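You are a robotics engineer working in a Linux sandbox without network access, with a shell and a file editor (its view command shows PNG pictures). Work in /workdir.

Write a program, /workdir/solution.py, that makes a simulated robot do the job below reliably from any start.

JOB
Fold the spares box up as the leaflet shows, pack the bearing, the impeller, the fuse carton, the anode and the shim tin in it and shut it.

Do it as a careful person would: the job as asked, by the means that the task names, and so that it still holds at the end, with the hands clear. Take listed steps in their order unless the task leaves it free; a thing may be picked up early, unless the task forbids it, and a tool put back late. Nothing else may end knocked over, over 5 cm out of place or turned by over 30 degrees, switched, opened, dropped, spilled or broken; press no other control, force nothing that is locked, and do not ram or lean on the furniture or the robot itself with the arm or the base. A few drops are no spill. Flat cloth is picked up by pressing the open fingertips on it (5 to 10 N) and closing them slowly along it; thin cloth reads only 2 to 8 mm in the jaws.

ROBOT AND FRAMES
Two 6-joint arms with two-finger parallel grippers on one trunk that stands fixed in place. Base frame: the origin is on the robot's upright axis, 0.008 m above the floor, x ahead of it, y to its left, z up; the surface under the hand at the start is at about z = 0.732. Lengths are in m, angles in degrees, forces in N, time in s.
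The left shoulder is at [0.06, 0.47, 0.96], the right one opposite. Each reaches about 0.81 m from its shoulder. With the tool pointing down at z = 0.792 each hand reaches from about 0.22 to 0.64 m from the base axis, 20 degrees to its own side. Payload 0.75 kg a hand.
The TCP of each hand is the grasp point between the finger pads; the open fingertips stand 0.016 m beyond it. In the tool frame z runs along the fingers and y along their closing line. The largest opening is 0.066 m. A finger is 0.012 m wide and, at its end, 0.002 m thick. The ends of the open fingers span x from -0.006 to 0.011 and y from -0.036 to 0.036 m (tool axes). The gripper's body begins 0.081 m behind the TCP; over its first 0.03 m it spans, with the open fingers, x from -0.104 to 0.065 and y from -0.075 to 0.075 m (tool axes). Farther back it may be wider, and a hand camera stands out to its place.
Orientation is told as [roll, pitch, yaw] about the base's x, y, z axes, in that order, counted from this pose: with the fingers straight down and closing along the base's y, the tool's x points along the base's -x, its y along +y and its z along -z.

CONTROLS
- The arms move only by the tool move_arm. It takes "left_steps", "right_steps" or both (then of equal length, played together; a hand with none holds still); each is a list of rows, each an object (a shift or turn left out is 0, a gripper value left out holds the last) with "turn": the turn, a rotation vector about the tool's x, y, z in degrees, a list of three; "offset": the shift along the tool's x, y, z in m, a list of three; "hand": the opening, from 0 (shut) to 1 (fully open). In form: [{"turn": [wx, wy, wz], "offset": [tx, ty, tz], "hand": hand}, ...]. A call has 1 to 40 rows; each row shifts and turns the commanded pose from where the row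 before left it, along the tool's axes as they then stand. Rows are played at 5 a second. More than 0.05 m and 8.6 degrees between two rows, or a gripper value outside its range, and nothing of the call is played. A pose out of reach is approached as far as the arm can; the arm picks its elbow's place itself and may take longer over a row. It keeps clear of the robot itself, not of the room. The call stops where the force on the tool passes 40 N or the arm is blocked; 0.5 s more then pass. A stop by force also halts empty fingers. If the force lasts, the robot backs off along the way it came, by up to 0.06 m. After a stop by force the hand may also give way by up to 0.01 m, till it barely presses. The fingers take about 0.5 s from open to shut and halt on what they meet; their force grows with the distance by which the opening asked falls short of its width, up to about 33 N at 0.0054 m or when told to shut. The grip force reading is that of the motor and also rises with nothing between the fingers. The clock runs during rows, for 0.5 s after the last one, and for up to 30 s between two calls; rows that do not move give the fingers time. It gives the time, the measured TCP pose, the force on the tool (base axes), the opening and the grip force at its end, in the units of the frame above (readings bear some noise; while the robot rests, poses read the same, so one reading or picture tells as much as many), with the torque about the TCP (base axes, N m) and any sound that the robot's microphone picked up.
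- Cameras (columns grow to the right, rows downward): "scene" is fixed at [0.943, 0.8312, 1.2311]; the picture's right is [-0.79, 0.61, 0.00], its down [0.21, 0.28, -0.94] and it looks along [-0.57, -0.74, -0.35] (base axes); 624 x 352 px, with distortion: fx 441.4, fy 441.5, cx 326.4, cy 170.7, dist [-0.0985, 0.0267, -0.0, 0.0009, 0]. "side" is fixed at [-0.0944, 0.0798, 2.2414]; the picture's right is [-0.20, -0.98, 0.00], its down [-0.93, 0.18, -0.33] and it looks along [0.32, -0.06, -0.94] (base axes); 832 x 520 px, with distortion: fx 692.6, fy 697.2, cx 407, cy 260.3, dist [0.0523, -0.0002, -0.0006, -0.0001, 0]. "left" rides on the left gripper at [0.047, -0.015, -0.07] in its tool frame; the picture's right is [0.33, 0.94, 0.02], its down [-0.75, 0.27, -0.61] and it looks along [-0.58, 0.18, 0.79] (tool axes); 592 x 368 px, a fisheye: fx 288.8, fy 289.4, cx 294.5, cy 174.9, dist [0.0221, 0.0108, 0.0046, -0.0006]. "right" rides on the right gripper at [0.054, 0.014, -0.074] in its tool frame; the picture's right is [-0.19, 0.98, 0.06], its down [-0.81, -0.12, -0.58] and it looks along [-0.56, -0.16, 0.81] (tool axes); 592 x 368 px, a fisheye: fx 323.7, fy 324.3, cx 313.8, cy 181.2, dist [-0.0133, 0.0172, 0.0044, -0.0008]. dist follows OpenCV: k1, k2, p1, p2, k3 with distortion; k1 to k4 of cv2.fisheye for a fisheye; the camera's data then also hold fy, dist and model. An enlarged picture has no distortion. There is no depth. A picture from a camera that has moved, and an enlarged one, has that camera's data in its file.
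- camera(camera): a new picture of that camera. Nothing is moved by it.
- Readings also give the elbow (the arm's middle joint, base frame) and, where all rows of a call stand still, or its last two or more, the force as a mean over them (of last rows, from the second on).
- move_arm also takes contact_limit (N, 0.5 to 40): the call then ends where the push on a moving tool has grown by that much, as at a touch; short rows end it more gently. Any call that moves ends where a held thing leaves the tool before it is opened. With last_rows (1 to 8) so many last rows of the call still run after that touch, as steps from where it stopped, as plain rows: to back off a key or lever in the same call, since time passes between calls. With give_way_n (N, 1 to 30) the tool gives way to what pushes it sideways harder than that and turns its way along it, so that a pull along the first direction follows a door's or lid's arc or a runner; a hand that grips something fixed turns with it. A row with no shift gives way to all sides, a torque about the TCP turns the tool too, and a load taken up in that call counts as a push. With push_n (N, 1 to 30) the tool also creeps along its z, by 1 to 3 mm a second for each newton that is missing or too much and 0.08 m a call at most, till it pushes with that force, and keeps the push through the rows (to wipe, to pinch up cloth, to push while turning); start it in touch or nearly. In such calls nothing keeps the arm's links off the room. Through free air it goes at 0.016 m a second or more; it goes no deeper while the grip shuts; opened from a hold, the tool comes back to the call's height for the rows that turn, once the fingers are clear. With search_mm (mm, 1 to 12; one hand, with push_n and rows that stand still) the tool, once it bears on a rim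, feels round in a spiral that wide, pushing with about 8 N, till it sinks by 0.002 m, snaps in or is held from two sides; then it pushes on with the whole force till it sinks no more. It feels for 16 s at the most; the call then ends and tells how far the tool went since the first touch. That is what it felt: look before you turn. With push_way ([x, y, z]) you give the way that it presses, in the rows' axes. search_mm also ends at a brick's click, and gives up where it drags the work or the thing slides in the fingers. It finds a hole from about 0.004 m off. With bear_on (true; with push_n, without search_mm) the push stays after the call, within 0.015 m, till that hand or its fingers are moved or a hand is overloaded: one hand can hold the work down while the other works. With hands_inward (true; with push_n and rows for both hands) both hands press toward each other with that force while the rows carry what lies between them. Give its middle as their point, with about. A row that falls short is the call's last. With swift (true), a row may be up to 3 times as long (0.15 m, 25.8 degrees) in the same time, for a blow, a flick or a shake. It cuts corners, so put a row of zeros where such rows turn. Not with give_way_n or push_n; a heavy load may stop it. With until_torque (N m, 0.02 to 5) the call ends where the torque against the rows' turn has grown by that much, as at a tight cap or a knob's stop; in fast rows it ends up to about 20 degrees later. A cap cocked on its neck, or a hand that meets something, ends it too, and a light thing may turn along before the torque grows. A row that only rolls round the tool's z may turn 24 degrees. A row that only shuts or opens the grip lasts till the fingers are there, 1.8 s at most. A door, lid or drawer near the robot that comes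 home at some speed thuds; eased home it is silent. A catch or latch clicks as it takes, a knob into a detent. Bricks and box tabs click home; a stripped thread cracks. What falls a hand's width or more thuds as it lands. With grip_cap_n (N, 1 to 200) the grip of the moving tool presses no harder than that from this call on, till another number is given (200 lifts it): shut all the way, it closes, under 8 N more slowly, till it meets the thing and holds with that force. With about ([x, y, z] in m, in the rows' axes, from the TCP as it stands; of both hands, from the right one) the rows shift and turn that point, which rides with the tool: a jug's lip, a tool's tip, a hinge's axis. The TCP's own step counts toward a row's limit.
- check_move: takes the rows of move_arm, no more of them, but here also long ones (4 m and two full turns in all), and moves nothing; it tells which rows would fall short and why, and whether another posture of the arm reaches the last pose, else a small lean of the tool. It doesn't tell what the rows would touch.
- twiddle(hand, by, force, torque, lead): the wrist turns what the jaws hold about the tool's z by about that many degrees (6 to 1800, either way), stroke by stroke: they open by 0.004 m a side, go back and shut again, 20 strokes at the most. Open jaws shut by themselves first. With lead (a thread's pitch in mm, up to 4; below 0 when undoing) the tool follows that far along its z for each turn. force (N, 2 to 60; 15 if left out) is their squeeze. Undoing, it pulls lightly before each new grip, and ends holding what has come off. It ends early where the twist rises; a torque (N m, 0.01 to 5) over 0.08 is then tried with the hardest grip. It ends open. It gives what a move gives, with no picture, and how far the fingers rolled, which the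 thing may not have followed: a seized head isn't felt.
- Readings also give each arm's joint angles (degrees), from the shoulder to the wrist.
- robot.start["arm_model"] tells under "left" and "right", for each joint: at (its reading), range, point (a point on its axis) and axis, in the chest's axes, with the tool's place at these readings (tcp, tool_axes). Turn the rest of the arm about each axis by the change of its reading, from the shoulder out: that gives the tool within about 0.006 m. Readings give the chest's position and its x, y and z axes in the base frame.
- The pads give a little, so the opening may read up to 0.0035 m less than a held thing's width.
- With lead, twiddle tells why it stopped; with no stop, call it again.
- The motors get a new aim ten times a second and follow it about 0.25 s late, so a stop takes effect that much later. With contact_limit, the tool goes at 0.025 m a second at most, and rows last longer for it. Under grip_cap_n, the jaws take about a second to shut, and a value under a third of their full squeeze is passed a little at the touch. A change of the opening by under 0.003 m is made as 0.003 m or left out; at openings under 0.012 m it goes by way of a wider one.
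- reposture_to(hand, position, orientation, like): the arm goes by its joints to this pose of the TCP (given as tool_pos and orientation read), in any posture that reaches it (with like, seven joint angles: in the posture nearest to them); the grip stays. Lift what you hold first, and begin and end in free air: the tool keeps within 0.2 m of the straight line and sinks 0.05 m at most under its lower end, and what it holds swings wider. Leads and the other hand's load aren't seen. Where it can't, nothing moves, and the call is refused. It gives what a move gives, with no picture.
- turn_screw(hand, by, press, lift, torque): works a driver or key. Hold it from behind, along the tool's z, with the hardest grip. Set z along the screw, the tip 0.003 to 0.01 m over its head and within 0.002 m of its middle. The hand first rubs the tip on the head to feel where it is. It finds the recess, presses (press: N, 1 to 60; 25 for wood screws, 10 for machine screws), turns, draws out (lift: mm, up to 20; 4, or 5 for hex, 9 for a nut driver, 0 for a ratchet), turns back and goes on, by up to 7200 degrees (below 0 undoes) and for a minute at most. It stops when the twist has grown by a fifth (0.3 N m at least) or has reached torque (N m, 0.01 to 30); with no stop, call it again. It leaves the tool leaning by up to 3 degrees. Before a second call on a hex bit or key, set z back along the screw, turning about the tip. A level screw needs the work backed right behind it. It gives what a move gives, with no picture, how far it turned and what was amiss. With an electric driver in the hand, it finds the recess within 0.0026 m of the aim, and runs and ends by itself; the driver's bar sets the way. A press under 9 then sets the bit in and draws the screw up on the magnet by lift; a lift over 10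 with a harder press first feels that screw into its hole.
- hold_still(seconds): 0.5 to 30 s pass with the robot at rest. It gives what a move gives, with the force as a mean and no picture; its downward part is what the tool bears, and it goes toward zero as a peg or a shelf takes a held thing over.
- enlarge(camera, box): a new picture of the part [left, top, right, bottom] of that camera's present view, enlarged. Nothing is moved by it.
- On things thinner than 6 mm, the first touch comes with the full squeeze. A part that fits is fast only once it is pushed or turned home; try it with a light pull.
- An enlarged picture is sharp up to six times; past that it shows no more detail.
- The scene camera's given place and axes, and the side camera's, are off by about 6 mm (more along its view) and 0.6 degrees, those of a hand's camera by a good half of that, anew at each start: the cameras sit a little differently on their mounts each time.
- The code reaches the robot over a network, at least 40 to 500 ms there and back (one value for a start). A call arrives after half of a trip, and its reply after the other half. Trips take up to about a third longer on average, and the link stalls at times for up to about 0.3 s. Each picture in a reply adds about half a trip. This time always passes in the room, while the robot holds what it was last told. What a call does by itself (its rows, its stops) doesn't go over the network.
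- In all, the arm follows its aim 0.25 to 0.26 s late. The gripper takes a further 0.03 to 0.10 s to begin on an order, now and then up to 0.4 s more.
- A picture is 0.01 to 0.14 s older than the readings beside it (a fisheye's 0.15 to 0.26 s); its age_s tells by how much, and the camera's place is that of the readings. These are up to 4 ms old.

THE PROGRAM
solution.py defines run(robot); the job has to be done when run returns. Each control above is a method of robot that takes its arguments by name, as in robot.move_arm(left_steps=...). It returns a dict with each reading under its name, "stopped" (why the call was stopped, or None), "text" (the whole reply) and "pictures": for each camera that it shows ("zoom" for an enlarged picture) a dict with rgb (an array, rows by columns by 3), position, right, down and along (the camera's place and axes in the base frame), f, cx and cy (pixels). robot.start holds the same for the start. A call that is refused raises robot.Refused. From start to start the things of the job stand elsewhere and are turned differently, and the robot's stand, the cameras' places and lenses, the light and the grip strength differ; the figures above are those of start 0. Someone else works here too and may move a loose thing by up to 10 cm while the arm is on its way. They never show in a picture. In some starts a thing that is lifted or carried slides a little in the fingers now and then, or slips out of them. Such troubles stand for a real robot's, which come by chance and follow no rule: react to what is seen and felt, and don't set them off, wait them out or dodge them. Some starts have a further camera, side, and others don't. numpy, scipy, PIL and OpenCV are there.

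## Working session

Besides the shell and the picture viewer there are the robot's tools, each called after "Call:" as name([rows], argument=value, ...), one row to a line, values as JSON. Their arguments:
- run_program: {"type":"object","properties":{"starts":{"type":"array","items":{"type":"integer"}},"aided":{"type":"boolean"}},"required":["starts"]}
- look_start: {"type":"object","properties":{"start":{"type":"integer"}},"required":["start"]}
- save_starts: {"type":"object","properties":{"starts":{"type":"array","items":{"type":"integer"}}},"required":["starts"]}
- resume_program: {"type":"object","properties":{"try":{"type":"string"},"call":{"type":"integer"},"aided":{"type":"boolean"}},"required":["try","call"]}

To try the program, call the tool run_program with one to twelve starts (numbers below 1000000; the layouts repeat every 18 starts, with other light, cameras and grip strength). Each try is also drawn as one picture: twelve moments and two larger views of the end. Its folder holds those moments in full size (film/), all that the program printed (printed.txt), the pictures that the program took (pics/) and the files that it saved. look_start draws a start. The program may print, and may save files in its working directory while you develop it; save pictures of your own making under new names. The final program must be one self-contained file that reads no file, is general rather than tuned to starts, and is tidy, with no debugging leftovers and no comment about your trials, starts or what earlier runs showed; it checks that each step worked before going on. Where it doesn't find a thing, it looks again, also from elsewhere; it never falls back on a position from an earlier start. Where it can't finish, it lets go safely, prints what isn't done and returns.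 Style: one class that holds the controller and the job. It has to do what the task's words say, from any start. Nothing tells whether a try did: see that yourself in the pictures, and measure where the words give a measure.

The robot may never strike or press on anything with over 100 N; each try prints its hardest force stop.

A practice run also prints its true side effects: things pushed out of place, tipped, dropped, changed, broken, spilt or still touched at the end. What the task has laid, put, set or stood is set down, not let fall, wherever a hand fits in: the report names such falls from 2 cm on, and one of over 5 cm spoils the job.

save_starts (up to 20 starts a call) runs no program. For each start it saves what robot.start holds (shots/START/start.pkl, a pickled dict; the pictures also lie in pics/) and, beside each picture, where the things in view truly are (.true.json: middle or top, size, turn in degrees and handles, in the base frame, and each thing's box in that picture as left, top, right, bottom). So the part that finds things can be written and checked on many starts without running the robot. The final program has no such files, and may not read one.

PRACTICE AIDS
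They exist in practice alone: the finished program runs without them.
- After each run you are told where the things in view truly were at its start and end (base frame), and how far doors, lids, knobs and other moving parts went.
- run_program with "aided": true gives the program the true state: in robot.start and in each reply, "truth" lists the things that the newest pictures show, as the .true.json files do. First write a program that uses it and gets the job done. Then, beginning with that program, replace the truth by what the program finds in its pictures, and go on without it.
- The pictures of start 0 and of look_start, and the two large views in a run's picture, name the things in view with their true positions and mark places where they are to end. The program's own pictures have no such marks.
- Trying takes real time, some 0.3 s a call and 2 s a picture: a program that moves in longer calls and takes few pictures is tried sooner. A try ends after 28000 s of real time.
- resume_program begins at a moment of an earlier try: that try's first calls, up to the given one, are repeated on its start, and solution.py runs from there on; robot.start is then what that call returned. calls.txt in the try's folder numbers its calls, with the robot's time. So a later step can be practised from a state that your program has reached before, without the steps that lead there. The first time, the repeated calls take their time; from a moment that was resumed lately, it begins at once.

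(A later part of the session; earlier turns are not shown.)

Call:
resume_program(try="026_start9", call=99, aided=true)

```text
start 9: the program crashed; ended at 180 s after 8 calls; force stops 0; side effects: sb box is still touched; picture: runs/027_start9/film.png
truly, at the start (base frame, m): spares box middle [0.381, -0.103, 0.743], turned 21.0 degrees; bearing middle [0.384, -0.399, 0.752], turned 77.0 degrees; spares box inside top [0.38, -0.101, 0.744], turned 21.0 degrees; impeller middle [0.495, -0.364, 0.752], turned 123.0 degrees; fuse carton middle [0.675, -0.428, 0.751], turned -122.0 degrees; anode middle [0.54, 0.221, 0.751], turned 127.0 degrees; shim tin middle [0.339, 0.292, 0.752], turned -120.0 degrees; spares box lid middle [0.308, 0.091, 0.743], turned to 0.0 degrees (shut 90.0, open 0.0); spares box back wall middle [0.343, -0.003, 0.743], turned to -0.0 degrees (shut 90.0, open 0.0); spares box inner wall middle [0.438, -0.254, 0.743], turned to -0.0 degrees (shut 90.0, open 0.0); spares box right lid wing middle [0.411, 0.133, 0.743], turned to 0.0 degrees (shut 90.0, open 0.0); spares box wall top middle [0.428, -0.228, 0.743], turned to -0.0 degrees (shut 90.0, open 0.0); spares box left front ear middle [0.305, -0.246, 0.743], turned to -0.0 degrees (shut 90.0, open 0.0); spares box right back ear middle [0.457, 0.039, 0.743], turned to 0.0 degrees (shut 90.0, open 0.0); spares box front wall middle [0.418, -0.202, 0.743], turned to -0.0 degrees (shut 90.0, open 0.0); spares box lid flap middle [0.274, 0.182, 0.743], turned to 0.0 degrees (shut 90.0, open 0.0)
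truly, at the end (base frame, m): spares box middle [0.371, -0.119, 0.743], turned 16.0 degrees; bearing middle [0.384, -0.399, 0.752], turned 77.0 degrees; spares box inside top [0.371, -0.118, 0.744], turned 16.0 degrees; impeller middle [0.495, -0.364, 0.752], turned 123.0 degrees; fuse carton middle [0.675, -0.428, 0.751], turned -122.0 degrees; anode middle [0.54, 0.221, 0.751], turned 127.0 degrees; shim tin middle [0.339, 0.292, 0.752], turned -120.0 degrees; spares box back wall middle [0.341, -0.017, 0.743], turned to 0.0 degrees (shut 90.0, open 0.0); spares box right front ear middle [0.473, -0.18, 0.777], turned to 72.7 degrees (shut 90.0, open 0.0); spares box front wall middle [0.401, -0.221, 0.743], turned to -0.0 degrees (shut 90.0, open 0.0); spares box wall top middle [0.409, -0.248, 0.743], turned to 0.3 degrees (shut 90.0, open 0.0); spares box inner wall middle [0.417, -0.274, 0.744], turned to 1.3 degrees (shut 90.0, open 0.0); spares box right back ear middle [0.444, 0.012, 0.765], turned to -1.2 degrees (shut 90.0, open 0.0); spares box left back ear middle [0.237, -0.05, 0.765], turned to -17.7 degrees (shut 90.0, open 0.0); spares box left side middle [0.274, -0.148, 0.767], turned to 78.2 degrees (shut 90.0, open 0.0); spares box left front ear middle [0.324, -0.216, 0.773], turned to 87.4 degrees (shut 90.0, open 0.0)
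truly, parts that move: spares box lid turns from 90 (shut) to 0 (open) degrees: 0 at the start, -0.1 to 0 on the way, -0 at the end; spares box back wall turns from 90 (shut) to 0 (open) degrees: -0 at the start, -0 to 1.4 on the way, 0 at the end; spares box inner wall turns from 90 (shut) to 0 (open) degrees: -0 at the start, -0 to 2.7 on the way, 1.3 at the end; spares box right lid wing turns from 90 (shut) to 0 (open) degrees: 0 at the start, 0 to 0 on the way, 0 at the end; spares box wall top turns from 90 (shut) to 0 (open) degrees: -0 at the start, -0 to 1.5 on the way, 0.3 at the end; spares box left front ear turns from 90 (shut) to 0 (open) degrees: -0 at the start, -17.9 to 169.3 on the way, 87.4 at the end; spares box right back ear turns from 90 (shut) to 0 (open) degrees: 0 at the start, -1.3 to 0 on the way, -1.2 at the end; spares box front wall turns from 90 (shut) to 0 (open) degrees: -0 at the start, -5.5 to -0 on the way, -0 at the end
30:30 w66 N0 P-6 @0,0,16 | 83 70:76 w66 N0 P-5 @0,0,16 | 83 100:108 w66 N0 P3 @0,0,16 | 73 120:130 w66 N0 P4 @0,0,16 | 72 135:143 w66 N0 P2 @0,0,16 | 67 off:rfe73 iw1 rbe-1 lbe-18 ls78 lfe87 w66 N0 P-8 @0,0,16
Traceback (most recent call last):
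  File "solution.py", line 14, in run
    s.unpress('left'); s.line('left',H(40)); s.swing(h,tool([0,-160,90],[0,0],0)); s.sync(); s.mark('a')
                       ~~~~~~^^^^^^^^^^^^^^
  File "/workdir/dev/core.py", line 73, in line
    s.play(h,qs,hand,**kw)
    ~~~~~~^^^^^^^^^^^^^^^^
  File "/workdir/dev/core.py", line 58, in play
    r=s.call('move_arm',**{h+'_steps':rows[k:k+40]},**kw)
  File "/workdir/dev/core.py", line 30, in call
    r=getattr(s.robot,name)(**kw); s.n+=1
Refused: row 1 steps farther than a row can; nothing moved
```

```bash
cd /workdir && ls && wc -l dev/*.py && cat solution.py
```

```text
dev
pics
runs
shots
solution.py
start0
   19 dev/cal1.py
   30 dev/cal2.py
  135 dev/core.py
   26 dev/dry.py
   30 dev/geo.py
   20 dev/grip.py
   18 dev/hinge.py
   18 dev/id1.py
   29 dev/lib0.py
   25 dev/map.py
   24 dev/mont.py
   18 dev/rect.py
    5 dev/tipchk.py
   14 dev/top.py
   55 dev/vis.py
  466 total
import sys; sys.path.insert(0,'/workdir/dev')
from core import *
sin=lambda a:np.sin(rad(a)); cos=lambda a:np.cos(rad(a))
def run(robot):
    s=Core(robot,'/workdir/runs/026_start9/a.pkl'); h='right'
    for g,n in((1,'rfe'),):
        P=lambda a,z=12,r=46:finger(tool([g*(100-r*sin(a)),-78-r*cos(a),z],[0,-12],-90),33*g)
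        s.line(h,[P(-25,80),P(-25)],step=20,hand=1)
        last=-25
        for a in (30,70,100,120,135):
            s.line(h,[P(b) for b in np.linspace(last,a,1+(a-last)//12)[1:]]); last=a; s.rec(a,h,n); print(s.ang.get(n[0]+'s'),end=' ')
        s.line(h,[P(b) for b in(120,100,80,60)]+[P(60,80)],step=20); s.rec('off')
    H=lambda z:tool([0,55,z],[0,30],-90)
    s.unpress('left'); s.line('left',H(40)); s.swing(h,tool([0,-160,90],[0,0],0)); s.sync(); s.mark('a')
    th=0
    for k in range(2):
        s.stroke(h,crease(0,-130.6,-90),54.6,th,'wt',2.5,0,1); s.rec('E'); th=s.ang.get('wt',0)+s.ang.get('iw',0)
        if th>8: break
    s.mark('b'); s.zoom('scene')
```

```bash
cd /workdir && cat dev/core.py dev/geo.py dev/dry.py
```

```text
from vis import *
import pickle,os,glob
from PIL import Image
np.set_printoptions(suppress=True,linewidth=200,precision=3)
TIP=T_(np.eye(3),[.004,0,.016]); rad=np.radians
def unit(v): v=np.array(v,float); return v/np.linalg.norm(v)
def tool(p,lean,fwd):
    """p mm; lean=(deg toward +X, deg toward +Y) of the wrist; fwd = heading (deg) of the camera block"""
    R=Rot.from_rotvec([-lean[1],lean[0],0],degrees=True).as_matrix()@ori([0,0,fwd]); return T_(R,np.array(p)/1000)
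def finger(T,y): return T@T_(np.eye(3),[0,-y/1000,0])
def lag(h,q,way):
    P,A,T=chain(h,q); rr=lambda p,o:(p-o)@Rz(q[0])[:,0]
    g=ap(T,[-.02,0,-.097]); f=P[2]+.625*(P[3]-P[2])
    t2=9.81*(.545*rr(P[2],P[1])+.73*rr(f,P[1])+.705*rr(g,P[1])); t3=9.81*(.73*rr(f,P[2])+.705*rr(g,P[2]))
    tw=A[3:]@np.cross(g-P[3],[0,0,-6.9])
    mid=np.r_[0,.35+.152*t2,.09*t3,tw*[1.3,.4,0]]; half=np.array([.16,.64+.074*t2,.33+.06*t3,.22,.3,.22])
    return rad(mid-half*way)
class Core:
    def __init__(s,robot,resume=None):
        s.robot=robot; s.r=robot.start; s.n=0; s.ang={}; s.shots=[]
        if resume:
            s.__dict__.update(pickle.load(open(resume,'rb'))); s.shots=[]; return
        s.zero={h:np.zeros(6) for h in HANDS}; s.way={h:np.zeros(6) for h in HANDS}; s.sent={}; s.aim={}; s.trim={h:np.zeros(6) for h in HANDS}
        for h in HANDS:
            T=T_(ori([0,0,0]),[.33,.4 if h=='left' else -.4,1.02])
            s.call('reposture_to',hand=h,position=T[:3,3].tolist(),orientation=[0,0,0]); s.sent[h]=ik(h,T); s.aim[h]=ik(h,T)
    def mark(s,name):
        pickle.dump({k:v for k,v in s.__dict__.items() if k not in('robot','shots')},open(name+'.pkl','wb')); print('MARK',name,s.n)
    def call(s,name,**kw):
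        r=getattr(s.robot,name)(**kw); s.n+=1
        if 'left_tool_pos' in r: s.r=r
        s.ang={}
        for t in r.get('truth') or []:
            if 'now' in t: s.ang[''.join(w[0] for w in t['name'][11:].split())]=round(t['now'])
            if t['name']=='spares box': s.tb=t
        return r
    def q(s,h): return ik(h,meas(s.r,h),measq(s.r,h))+s.zero[h]
    def tip(s,h): return inv(s.B)@fk(h,s.q(h))@TIP
    def at(s,h): return inv(s.B)@fk(h,s.aim[h])@TIP
    def solve(s,h,T,near=None):
        q=ik(h,s.B@T@inv(TIP),near)
        if q is None or (q<QLO+.03).any() or (q>QHI-.03).any(): raise Exception(f'reach {h} {T[:3,3]} {q if q is None else np.degrees(q)}')
        return q
    def play(s,h,qs,hand=None,**kw):
        rows=[]
        def add(q):
            c=q-s.zero[h]-lag(h,q,s.way[h])+s.trim[h]; D=inv(fk(h,s.sent[h]))@fk(h,c); s.sent[h]=c
            rows.append({'offset':D[:3,3].tolist(),'turn':Rot.from_matrix(D[:3,:3]).as_rotvec(degrees=True).tolist()})
            if hand is not None: rows[-1]['hand']=hand
        hs=hand if isinstance(hand,list) else [hand]*len(qs)
        for q,hand in zip(qs,hs):
            d=q-s.aim[h]; way=np.where(np.abs(d)>2e-4,np.sign(d),s.way[h])
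            if s.trim[h][1]: way[1]=1
            flip=(way!=s.way[h])&(np.abs(d)>.003); s.way[h]=way
            if flip[1]: add(s.aim[h])
            add(q); s.aim[h]=q
        for k in range(0,len(rows),40):
            r=s.call('move_arm',**{h+'_steps':rows[k:k+40]},**kw)
            if r['stopped'] or 'short' in r['text']: print('STOP',r['stopped'],[l for l in r['text'].split('\n') if 'short' in l])
            if r['stopped']: s.sent[h]=s.q(h)-s.zero[h]; s.aim[h]=s.q(h); return
            for l in r['text'].split('\n'):
                if 'sound' in l or 'heard' in l: print(l)
    def swing(s,h,T,hand=None):
        q=s.solve(h,T); n=int(np.ceil(np.linalg.norm((q-s.aim[h])*[2,2,1.5,1,1,1])/rad(6)))
        s.play(h,np.linspace(s.aim[h],q,n+1)[1:],hand)
    def line(s,h,Ts,step=10,hand=None,**kw):
        A=s.at(h); q=s.aim[h]; qs=[]
        for T in (Ts if isinstance(Ts,list) else [Ts]):
            w=Rot.from_matrix(A[:3,:3].T@T[:3,:3]).as_rotvec(); d=(T-A)[:3,3]
            n=int(max(1,np.ceil(np.linalg.norm(d)*1000/step-1e-6),np.ceil(np.linalg.norm(w)/rad(6))))
            for i in range(1,n+1): q=s.solve(h,T_(A[:3,:3]@Rot.from_rotvec(w*i/n).as_matrix(),A[:3,3]+d*i/n),q); qs.append(q)
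            A=T
        s.play(h,qs,hand,**kw)
    def show(s,h,y=0,tag=''):
        e=lambda T:ap(T,[0,y/1000,0])*1000
        print(tag,h[0],'aim',e(s.at(h)).round(),'is',e(s.tip(h)).round(1),'F',(s.B[:3,:3].T@s.r[h+'_force']).round(),{k:v for k,v in s.ang.items() if v},(ap(inv(s.B),s.tb['centre'])*1000).round(),s.tb['yaw'],s.tb['tilt'])
    def zoom(s,cam,p=(0,0,0),half=.2):
        c=s.cams[cam]; P=ap(inv(camT(c))@s.B,np.array(p)/1000); u,v=proj(c,P); H,W=c['rgb'].shape[:2]; a=half/P[2]*c['f']
        r=s.call('enlarge',camera=cam,box=[int(max(0,u-a)),int(max(0,v-a*H/W)),int(min(W,u+a)),int(min(H,v+a*H/W))]); s.shots.append(r['pictures']['zoom']['rgb']); s.sheet()
    def cam(s,h): s.shots.append(s.call('camera',camera=h)['pictures'][h]['rgb']); s.sheet()
    def sheet(s):
        ims=[cv2.resize(i,(600,372)) for i in s.shots]; ims+=[ims[0]*0]*(-len(ims)%3)
        Image.fromarray(np.vstack([np.hstack(ims[k:k+3]) for k in range(0,len(ims),3)])).save('sheet.png')
    def sync(s,yaw=None):
        """box frame from truth"""
        r=s.call('hold_still',seconds=.5); P=[];W=[]
        for t in r['truth']:
            n={'bw':'back','fw':'front','ls':'sideL','rs':'sideR'}.get(''.join(w[0] for w in t['name'][11:].split()))
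            if n and 'pivot' in t: P.append(PANELS[n][1][0]); W.append(t['pivot'][:2])
        P=np.array(P+[(0,0)])/1000; W=np.array(W+[s.tb['centre'][:2]])
        x=least_squares(lambda x:np.r_[(P@Rz(x[2])[:2,:2].T+x[:2]-W).ravel(),(x[2]-rad(s.tb['yaw']))*.06],[0,0,0]).x
        s.B=T_(Rz(x[2]),[x[0],x[1],s.B[2,3]])
    def press(s,h,deg):
        s.trim[h][1]=rad(deg); s.way[h][1]=1; s.play(h,[s.aim[h]])
    def unpress(s,h): s.trim[h][1]=0
    def rest(s,h,hand=None):
        s.trim[h][:]=0; s.aim[h]=s.q(h); s.way[h][:]=0; s.play(h,[s.aim[h]],hand)
    def grip(s,h,hand,**kw): s.play(h,[s.aim[h]],hand,**kw)
    def nine(s):
        s.zero={'left':rad([.27,.1,-.3,-2.8,-.95,1.17]),'right':rad([-2.3,.4,-.7,4.03,2.8,-1.6])}; s.B=T_(Rz(rad(20.6)),[.381,-.103,.7413+.0013]); s.cams=s.robot.start['pictures']
    def rec(s,a,h='right',n=None):
        c=ap(inv(s.B),s.tb['centre'])*1000
        print(f"{a}:{s.ang.get(n) if n else ' '.join(k+str(v) for k,v in s.ang.items() if v)} w{s.r[h+'_opening']*1000:.0f} N{s.r[h+'_grip_force']:.0f} P{s.r[h+'_force'][2]:.0f} @{c[0]:.0f},{c[1]:.0f},{s.tb['yaw']:.0f}"+(f" tilt{s.tb['tilt']}" if s.tb['tilt'] else ''),end=' | ' if n else '\n')
    def poses(s,h,Ts,hand=None,**kw):
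        q=s.aim[h]; qs=[]
        for T in Ts: q=s.solve(h,T,q); qs.append(q)
        s.play(h,qs,hand,**kw)
    def stroke(s,h,F,L,th,n,pr,pitch=0,g=1,end=152):
        """F: crease frame (x outward, z up) in box frame"""
        def P(d,z,a,w): return F@T_(Ry(-rad(a))@Rot.from_euler('x',pitch,degrees=True).as_matrix()@ori([0,0,90*g]),[-d/1000,0,z/1000+.005*abs(np.sin(rad(pitch)))])@T_(np.eye(3),[0,-g*w/2000,0])
        sin=lambda a:np.sin(rad(a)); cos=lambda a:np.cos(rad(a)); W=lambda:s.r[h+'_opening']*1000
        s0=L*sin(th)+2; d=min(62-L*cos(th)-.087*s0,36)
        def plan(a):
            e=np.degrees(np.arcsin(min((s0+d*sin(a))/L,sin(max(65,min(th,80)))))); return min(66,L*cos(e)+d*cos(a)-.087*(L*sin(e)-d*sin(a))+1.5*sin(e))
        s.line(h,[P(d,75,-2,66),P(d,14,-2,66),P(d,4,-2,66)],hand=1,step=15); s.press(h,pr*(1 if th<15 else .8))
        s.grip(h,(plan(-2)-8)/66,grip_cap_n=12 if th<6 else 9 if th<15 else 8); s.rec('c',h,n); d0=d-33+W()/2
        for A in ((3,9,15,21),(27,33,38)):
            s.poses(h,[P(d0+1+.15*a,3,a,plan(a)) for a in A],[(plan(a)-(8 if th<30 else 3))/66 for a in A]); s.rec(A[-1],h,n)
        if th>=30:
            w1=(d*sin(end)+3)/sin(end-38)-3; ws=np.linspace(W(),w1,int((W()-w1)/4)+2)[1:]
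            s.poses(h,[P(d0+6,3,38,w) for w in ws],list(ws/66),grip_cap_n=20); s.rec('end',h,n); s.cam(h)
        w=W(); s.trim[h][1]=rad(.8); s.grip(h,min(1,(w+6)/66))
        ws=np.linspace(min(66,w+6),66,6); s.poses(h,[P(d0+.1*a,3,a,w) for a,w in zip(np.linspace(33,5,6),ws)],list(ws/66)); s.unpress(h)
        s.line(h,P(d0,75,0,66),step=15); s.rec('off',h,n); th=s.ang.get(n,th+30); s.sync(); print(); return th
def crease(x,y,a): return T_(Rz(rad(a)),[x/1000,y/1000,0])
def balls(h,q,w):
    P,A,T=chain(h,q); c=.015*(1 if h=='right' else -1)
    G=[(.004-.12*t,g*(w/2+.27*t),.016-t,.004+.22*t) for t in(.005,.018,.035,.06) for g in(1,-1)]
    G+=[(0,y,-.09,.021) for y in(-.055,-.028,0,.028,.055)]+[(0,0,-.125,.033),(0,0,-.165,.03),(-.082,0,-.105,.033),(-.045,0,-.115,.022),(.056,c,-.086,.022)]
    G=np.array(G); C=ap(T,G[:,:3]); t=np.linspace(0,1,8)[:,None]
    return np.vstack([C,P[3]+t*(P[2]-P[3])]),np.r_[G[:,3],[.033]*8]
def gaps(s):
    (a,ra),(b,rb)=[balls(h,s.aim[h],s.r[h+'_opening']) for h in HANDS]; C=np.vstack([a[8:],b[8:]]); r=np.r_[ra[8:],rb[8:]]
    n=np.array([np.cos(.245),np.sin(.245),0]); L=C-[.645,-.083,.874]; lf=np.hypot(np.hypot(L@(n*.866-[0,0,.5]),np.maximum(abs(L@(n*.5+[0,0,.866]))-.15,0)),np.maximum(abs(L@[-n[1],n[0],0])-.21,0))
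    return dict(arms=(np.linalg.norm(a[:,None]-b,axis=2)-ra[:,None]-rb).min(),table=(C[:,2]-r).min()-s.B[2,3],plate=(np.hypot(np.maximum(C[:,0]-.17,0),np.maximum(C[:,2]-.833,0))-r).min()-.02,leaflet=(lf-r).min())
import numpy as np, cv2
from scipy.spatial.transform import Rotation as Rot
HANDS=('left','right')
SHOULDER={'left':np.array([.06,.47,.96]),'right':np.array([.06,-.47,.96])}
SIGN={'left':np.array([-1,1,1,-1,1,-1.]),'right':np.ones(6)}
QLO=np.radians([-175,-104,14,-175,-105,-175]); QHI=np.radians([175,70,178,175,126,175])
R0=np.diag([-1.,1,-1])
def ori(rpy): return Rot.from_euler('xyz',rpy,degrees=True).as_matrix()@R0
def rpy(R): return Rot.from_matrix(R@R0).as_euler('xyz',degrees=True)
def Rz(a): c,s=np.cos(a),np.sin(a); return np.array([[c,-s,0],[s,c,0],[0,0,1]])
def Ry(a): c,s=np.cos(a),np.sin(a); return np.array([[c,0,s],[0,1,0],[-s,0,c]])
def T_(R,p): T=np.eye(4); T[:3,:3]=R; T[:3,3]=p; return T
def chain(h,q):
    A=Rz(q[0]); B=A@Ry(q[1]); C=B@Ry(q[2]); D=C@Rz(q[3]); E=D@Ry(q[4]); F=E@Rz(q[5])
    s=SHOULDER[h]; e=s+B@[.05955,0,.3]; w=e+.3*C[:,2]; p=w+.19974*F[:,2]
    return np.array([s,s,e,w,w,w]),np.array([A[:,2],A[:,1],A[:,1],C[:,2],D[:,1],F[:,2]]),T_(F,p)
def fk(h,q): return chain(h,q)[2]
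def jac(h,q):
    P,A,T=chain(h,q); return np.vstack([np.cross(A,T[:3,3]-P).T,A.T])
def ik(h,T,near=None):
    w=T[:3,3]-.19974*T[:3,2]-SHOULDER[h]; L1=np.hypot(.05955,.3); off=np.arctan2(.05955,.3)
    d=np.linalg.norm(w); c=(d*d-L1*L1-.09)/(2*L1*.3)
    if abs(c)>1: return None
    b=np.arccos(c); q1=np.arctan2(w[1],w[0])
    q2=np.arctan2(np.hypot(w[0],w[1]),w[2])-np.arctan2(.3*np.sin(b),L1+.3*c)-off; q3=b+off
    M=(Rz(q1)@Ry(q2+q3)).T@T[:3,:3]
    sols=[np.array([q1,q2,q3,np.arctan2(s*M[1,2],s*M[0,2]),s*np.arccos(np.clip(M[2,2],-1,1)),np.arctan2(s*M[2,1],-s*M[2,0])]) for s in (1,-1)]
    return sols[0] if near is None else min(sols,key=lambda q:np.abs(q-near).sum())
def meas(r,h): return T_(ori(r[h+'_orientation']),r[h+'_tool_pos'])
def measq(r,h): return np.radians(np.delete(r[h+'_joint angles'],2))*SIGN[h]
"""kinematic dry run of solution.py (reach errors, typos)"""
import sys,os,pickle,runpy,io,contextlib,traceback
sys.path.insert(0,'/workdir/dev'); os.makedirs('/tmp/dry',exist_ok=True); os.chdir('/tmp/dry')
import core; from core import *
st=pickle.load(open('/workdir/shots/9/start.pkl','rb'))
def call(s,name,**kw):
    r=dict(st); r['stopped']=None; r['text']=''; s.n+=1
    for h in HANDS:
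        if h in getattr(s,'aim',{}):
            q=s.aim[h]-s.zero[h]; T=fk(h,q); r[h+'_tool_pos']=T[:3,3]; r[h+'_orientation']=rpy(T[:3,:3]); r[h+'_joint angles']=np.insert(np.degrees(q)*SIGN[h],2,0)
            r[h+'_opening']=s.r[h+'_opening']
            for row in kw.get(h+'_steps',[]):
                if 'hand' in row: r[h+'_opening']=.066*row['hand']
    s.r=r
    if hasattr(s,'B') and name=='move_arm':
        g={k:round(v*1000) for k,v in gaps(s).items() if v<.006}
        if g: print([f.lineno for f in traceback.extract_stack() if 'solution' in f.filename],g,file=sys.stderr)
    if hasattr(s,'B'): s.tb={'centre':list(s.B[:3,3]),'yaw':np.degrees(np.arctan2(s.B[1,0],s.B[0,0])),'tilt':0}
    r['truth']=[]; r['pictures']=dict(st['pictures'],zoom=st['pictures']['scene']); return r
Core.call=call
class R: start=st
try:
    with contextlib.redirect_stdout(io.StringIO()): runpy.run_path('/workdir/solution.py')['run'](R())
    print('dry ok')
except Exception as e:
    print([f.lineno for f in traceback.extract_tb(e.__traceback__) if 'solution' in f.filename],repr(e))
```

```bash
cd /workdir && cat dev/vis.py dev/cal1.py dev/cal2.py dev/lib0.py dev/hinge.py; ls runs; ls shots/9 shots/9/pics
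```

```text
from geo import *
from scipy.optimize import least_squares
from scipy.ndimage import map_coordinates
def sym(half): return half+[(-x,y) for x,y in half[::-1]]
PANELS={'base':(None,None,sym([(96.6,-81.8),(96.6,81.7)])),
 'front':('base',((0,-81.8),(-1,0)),sym([(98.1,-131.7),(98.1,-81.8)])),
 'top':('front',((0,-130.6),(-1,0)),sym([(94.2,-137.4),(94.2,-130.6)])),
 'inner':('top',((0,-137.4),(-1,0)),sym([(35.5,-185.2),(37.2,-188),(69,-188),(71,-185.2),(91.2,-185.2),(94,-137.4)])),
 'back':('base',((0,81.7),(1,0)),sym([(96.7,81.7),(96.7,131.7)])),
 'lid':('back',((0,130.9),(1,0)),sym([(93,130.9),(93,284.8)])),
 'flap':('lid',((0,283.8),(1,0)),sym([(87.5,283.8),(75.7,325.3)]))}
for n,s in(('R',1),('L',-1)):
    m=lambda p:[(s*x,y) for x,y in p][::s]
    PANELS['side'+n]=('base',((s*96.6,0),(0,-s)),m([(96.6,-79),(145.8,-79),(145.8,79),(96.6,79)]))
    PANELS['fear'+n]=('side'+n,((s*121.7,-78.2),(-1,0)),m([(100,-138.6),(133.8,-138.6),(143.8,-119),(143.8,-78.2),(100,-78.2)]))
    PANELS['bear'+n]=('side'+n,((s*121.7,78.3),(1,0)),m([(100,78.3),(143.8,78.3),(143.8,115.3),(133.8,135.1),(100,135.1)]))
    PANELS['wing'+n]=('lid',((s*92,207.5),(0,-s)),m([(92,137.5),(100.5,139),(108.5,144.4),(117,154),(125,166.5),(133,182.5),(133,262),(92,278)]))
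SLOTS=[[(s*35,-73),(s*35,-77.6),(s*71.8,-77.6),(s*71.8,-73)] for s in(1,-1)]
def camT(c):
    U,_,V=np.linalg.svd(np.column_stack([c['right'],c['down'],c['along']])); return T_(U@V,c['position'])
def inv(T): return T_(T[:3,:3].T,-T[:3,:3].T@T[:3,3])
def ap(T,P): return np.asarray(P)@T[:3,:3].T+T[:3,3]
def se3(v): return T_(Rot.from_rotvec(v[3:6]).as_matrix(),v[:3])
def log3(T): return np.r_[T[:3,3],Rot.from_matrix(T[:3,:3]).as_rotvec()]
def proj(c,P):
    x,y,z=np.moveaxis(P,-1,0); k=c.get('dist')
    if c.get('model')=='fisheye':
        r=np.hypot(x,y)+1e-12; t=np.minimum(np.arctan2(r,z),1.7); s=t*(1+k[0]*t**2+k[1]*t**4+k[2]*t**6+k[3]*t**8)/r; x,y=x*s,y*s
    else:
        z=np.maximum(z,1e-3); x,y=x/z,y/z
        if k is not None:
            r=np.minimum(x*x+y*y,3); s=1+k[0]*r+k[1]*r*r+k[4]*r**3
            x,y=x*s+2*k[2]*x*y+k[3]*(r+2*x*x),y*s+k[2]*(r+2*y*y)+2*k[3]*x*y
    return np.stack([c['cx']+c['f']*x,c['cy']+c.get('fy',c['f'])*y],-1)
def rays(c,uv):
    K=np.array([[c['f'],0,c['cx']],[0,c.get('fy',c['f']),c['cy']],[0,0,1]]); uv=np.asarray(uv,float).reshape(-1,1,2)
    n=cv2.fisheye.undistortPoints(uv,K,np.array(c['dist'],float)) if c.get('model')=='fisheye' else cv2.undistortPoints(uv,K,np.array(c.get('dist',[0]*5),float))
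    d=np.c_[n[:,0],np.ones(len(n))]; return d/np.linalg.norm(d,axis=1)[:,None]
def sdf():
    m=np.zeros((3200,2400),'u1'); f=lambda p:np.round((np.array(p)+[300,330])*4*16).astype('i4')
    for n,(_,_,p) in PANELS.items(): cv2.fillPoly(m,[f(p)],1,shift=4)
    for p in SLOTS: cv2.fillPoly(m,[f(p)],0,shift=4)
    return (cv2.distanceTransform(1-m,2,0)-cv2.distanceTransform(m,2,0)+m)/4000
SDF=sdf()
def look(P): return map_coordinates(SDF,[(P[:,1]+.33)*4000,(P[:,0]+.3)*4000],order=1,mode='nearest')
def outline(c):
    im=cv2.GaussianBlur(c['rgb'].astype('f4'),(0,0),.8)+4
    w=np.log(im[...,0]/im[...,1]); card=(w>.07)&(im[...,0]>55)&(im[...,2]<.8*im[...,0]); green=(w<-.08)&(im[...,1]>35)
    card=cv2.morphologyEx(card.astype('u1'),cv2.MORPH_OPEN,np.ones((3,3)))
    e=(card-cv2.erode(card,cv2.getStructuringElement(cv2.MORPH_CROSS,(3,3))))&cv2.dilate(green.astype('u1'),np.ones((9,9)))
    v,u=np.nonzero(e); red=im[...,0]
    g=np.c_[cv2.Sobel(red,5,1,0,ksize=5)[v,u],cv2.Sobel(red,5,0,1,ksize=5)[v,u]]; g/=np.linalg.norm(g,axis=1)[:,None]+1e-9
    ts=np.arange(-3,3.01,.25); p=np.c_[u,v][:,None]+ts[:,None]*g[:,None]
    pr=map_coordinates(red,[p[...,1],p[...,0]],order=3,mode='nearest'); k=np.gradient(pr,axis=1).argmax(1)
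    return p[np.arange(len(p)),k]
import pickle,sys
from vis import *
from PIL import Image
log=pickle.load(open('../runs/005_start9/log.pkl','rb'))
B=T_(Rz(np.radians(20.6)),[.381,-.103,.7443])
out=[];ims=[]
for l in log:
    if l[0] not in HANDS: continue
    h,r,c,qc=l; uv=outline(c); D=rays(c,uv); C0=inv(B)@camT(c)
    def res(x,pw):
        C=C0@se3(x); d=D@C[:3,:3].T; t=C[2,3]/np.maximum(-d[:,2],.05); return np.r_[look(C[:3,3]+t[:,None]*d)/t*c['f'],x*pw/[.02,.02,.02,.06,.06,.06]]
    x=np.zeros(6)
    for sc,pw in((15,30),(5,10),(1.5,1),(.5,.1)): s=least_squares(res,x,loss='cauchy',f_scale=sc,args=(pw,),x_scale=[.01]*3+[.05]*3); x=s.x
    sd=np.sqrt(np.diag(np.linalg.inv(s.jac.T@s.jac)))*1.5
    Ct=B@C0@se3(x); T=meas(r,h); Tt=Ct@inv(camT(c))@T
    inl=np.mean(np.abs(s.fun)<1)
    print(h[0],np.degrees(measq(r,h)).round(0),len(uv),round(inl,2),((Tt-T)[:3,3]*1000).round(1),Rot.from_matrix(Tt[:3,:3]@T[:3,:3].T).as_rotvec(degrees=True).round(1),(sd[:3].max()*1000).round(1))
    out.append((h,ik(h,T,measq(r,h)),qc,Ct,inv(T)@camT(c),inl,s.jac.T@s.jac,np.r_[r[h+'_force'],r[h+'_wrist_torque']]))
pickle.dump(out,open('cal1.pkl','wb'))
import pickle,sys
from vis import *
np.set_printoptions(suppress=True,linewidth=170)
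out=pickle.load(open('cal1.pkl','rb'))
def grav(h,q):
    P,A,T=chain(h,q); s,e,w=P[0],P[2],P[3]
    ms=[(1,.79,s+.69*(e-s)),(2,.32,e+.35*(w-e)),(3,.41,e+.84*(w-e)),(4,.115,w+.047*T[:3,2]),(5,.42,ap(T,[-.034,0,-.105])),(5,.17,ap(T,[0,0,-.045]))]
    return np.array([sum(A[j]@np.cross(c-P[j],[0,0,-9.81*m]) for k,m,c in ms if k>=j) for j in range(6)])
if __name__=='__main__':
  for h in HANDS:
    D=[o for o in out if o[0]==h and o[5]>.75]
    G=[grav(h,o[1]) for o in D]; W=[np.linalg.cholesky(np.linalg.inv(np.linalg.inv(o[6])*4+np.diag([.0003]*3+[.001]*3)**2)).T for o in D]
    qm=np.mean([o[1] for o in D],0)
    feats={'off':lambda o,g:np.ones(6),'comp':lambda o,g:g,'gain':lambda o,g:o[1]-qm,'gsign':lambda o,g:np.tanh(g/.02),'fric':lambda o,g:np.tanh((o[2]-o[1])/.002)}
    for use in (['off'],['off','comp'],['off','gain'],['off','gsign'],['off','comp','gsign'],['off','comp','gain'],['off','comp','gsign','gain'],['off','comp','gsign','fric']):
        def res(x,raw=False):
            r=[]
            for o,g,w in zip(D,G,W):
                dq=sum(x[12+6*k:18+6*k]*feats[u](o,g) for k,u in enumerate(use))
                e=log3(inv(o[3])@se3(x[6:12])@fk(h,o[1]+dq)@o[4]@se3(x[:6])); r.append(e if raw else w@e)
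            return np.array(r) if raw else np.r_[np.concatenate(r),x[:6]/([.004]*3+[.008]*3),x[6:12]/([.0005]*3+[1e-4,1e-4,.002]),x[12:]/.1]
        s=least_squares(res,np.zeros(12+6*len(use)),loss='soft_l1')
        print(h,len(D),use,'cost',round(s.cost),'med',(np.median(np.abs(res(s.x,True)),0)*1000).round(1),'cam',(s.x[:6]*1000).round(1))
        print('     ',*[np.degrees(s.x[12+6*k:18+6*k]).round(2) for k in range(len(use))])
  for h in HANDS:
    D=[o for o in out if o[0]==h]
    tau=np.array([jac(h,o[1]).T@o[7] for o in D]); dq=np.degrees([o[1]-o[2] for o in D]); G=np.array([grav(h,o[1]) for o in D])
    for j in range(6):
        A=np.c_[tau[:,j],G[:,j],np.ones(len(D))]; k=np.linalg.lstsq(A,dq[:,j],rcond=None)[0]
        print(h,j,'deg/Nm, deg/gNm, c',k.round(2),'rms',(A@k-dq[:,j]).std().round(2),'tau',np.percentile(tau[:,j],[5,95]).round(2),'dq',np.percentile(dq[:,j],[5,95]).round(2))
import numpy as np
from scipy.spatial.transform import Rotation as Rot
R0=np.diag([-1.,1,-1])
def ori(rpy): return Rot.from_euler('xyz',rpy,degrees=True).as_matrix()@R0
def rpy(R): return Rot.from_matrix(R@R0).as_euler('xyz',degrees=True)
class B:
    def __init__(s,robot):
        s.robot=robot; s.r=robot.start
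        s.cmd={h:s.pose(h) for h in('left','right')}
    def pose(s,h): return np.array(s.r[h+'_tool_pos']),ori(s.r[h+'_orientation'])
    def go(s,h,p,R=None,hand=None,step=0.03,**kw):
        p0,Ra=s.cmd[h]; R=Ra if R is None else R; p=np.array(p,float)
        w=Rot.from_matrix(Ra.T@R).as_rotvec(degrees=True)
        n=int(max(1,np.ceil(np.linalg.norm(p-p0)/step),np.ceil(np.linalg.norm(w)/7)))
        rows=[];Rc=Ra
        for i in range(n):
            row={'offset':(Rc.T@(p-p0)/n).tolist(),'turn':(w/n).tolist()}
            if hand is not None: row['hand']=hand
            rows.append(row); Rc=Rc@Rot.from_rotvec(w/n,degrees=True).as_matrix()
        s.r=s.robot.move_arm(**{h+'_steps':rows},**kw); s.cmd[h]=(p,R)
        q,Q=s.pose(h)
        print(h,'t',s.r['time_s'],'cmd',p.round(4),'err mm',((q-p)*1000).round(1),'deg',Rot.from_matrix(Q@R.T).as_rotvec(degrees=True).round(1),'F',s.r[h+'_force'],'q',s.r[h+'_joint angles'],s.r['stopped'])
    def zoom(s,cam,pt,half):
        c=s.robot.start['pictures'][cam]
        d=np.array(pt)-c['position']; x,y=d@c['right']/(d@c['along']),d@c['down']/(d@c['along'])
        k=1+c['dist'][0]*(x*x+y*y)
        u,v=c['cx']+c['f']*x*k,c['cy']+c['fy']*y*k
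        H,W=c['rgb'].shape[:2]
        return s.robot.enlarge(camera=cam,box=[int(u-half),int(v-half*H/W),int(u+half),int(v+half*H/W)])
import json,os,numpy as np,collections
acc=collections.defaultdict(list)
for s in range(18):
    th={}
    for cam in ['side','scene','left','right']:
        f=f'shots/{s}/pics/000_{cam}.true.json'
        for t in json.load(open(f))['things']: th[t['name']]=t
    if 'spares box' not in th: continue
    c=np.array(th['spares box']['centre'])
    pts=[np.array(t['pivot'])[:2] for n,t in th.items() if 'pivot' in t and 'left' not in n and 'right' not in n]+[c[:2]]
    pts=np.array(pts); u=np.linalg.svd(pts-pts.mean(0))[2][0]; u*=np.sign(u[1])
    R=np.array([[u[1],-u[0],0],[u[0],u[1],0],[0,0,1]])
    for n,t in th.items():
        if 'pivot' in t:
            acc[n,'pivot'].append(R@(np.array(t['pivot'])-c)); acc[n,'centre'].append(R@(np.array(t['centre'])-c))
            if 'handles' in t: acc[n,'handle'].append(R@(np.array(t['handles'][0])-c))
for n in sorted({k[0] for k in acc}):
    print(n[11:].ljust(16),*[f"{k} {(np.mean(acc[n,k],0)*1000).round(1)}" for k in('pivot','centre','handle') if (n,k) in acc],len(acc[n,'pivot']),(np.std(acc[n,'pivot'],0)*1000).round(1))
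002_start9
003_start9
004_start9
005_start9
006_start9
007_start9
008_start9
009_start9
010_start9
011_start9
012_start9
013_start9
014_start9
015_start9
016_start9
017_start9
018_start9
019_start9
020_start9
021_start9
022_start9
023_start9
024_start9
025_start9
026_start9
027_start9
shots/9:
pics
start.pkl

shots/9/pics:
000_left.json
000_left.png
000_left.true.json
000_right.json
000_right.png
000_right.true.json
000_scene.json
000_scene.png
000_scene.true.json
000_side.json
000_side.png
000_side.true.json
```

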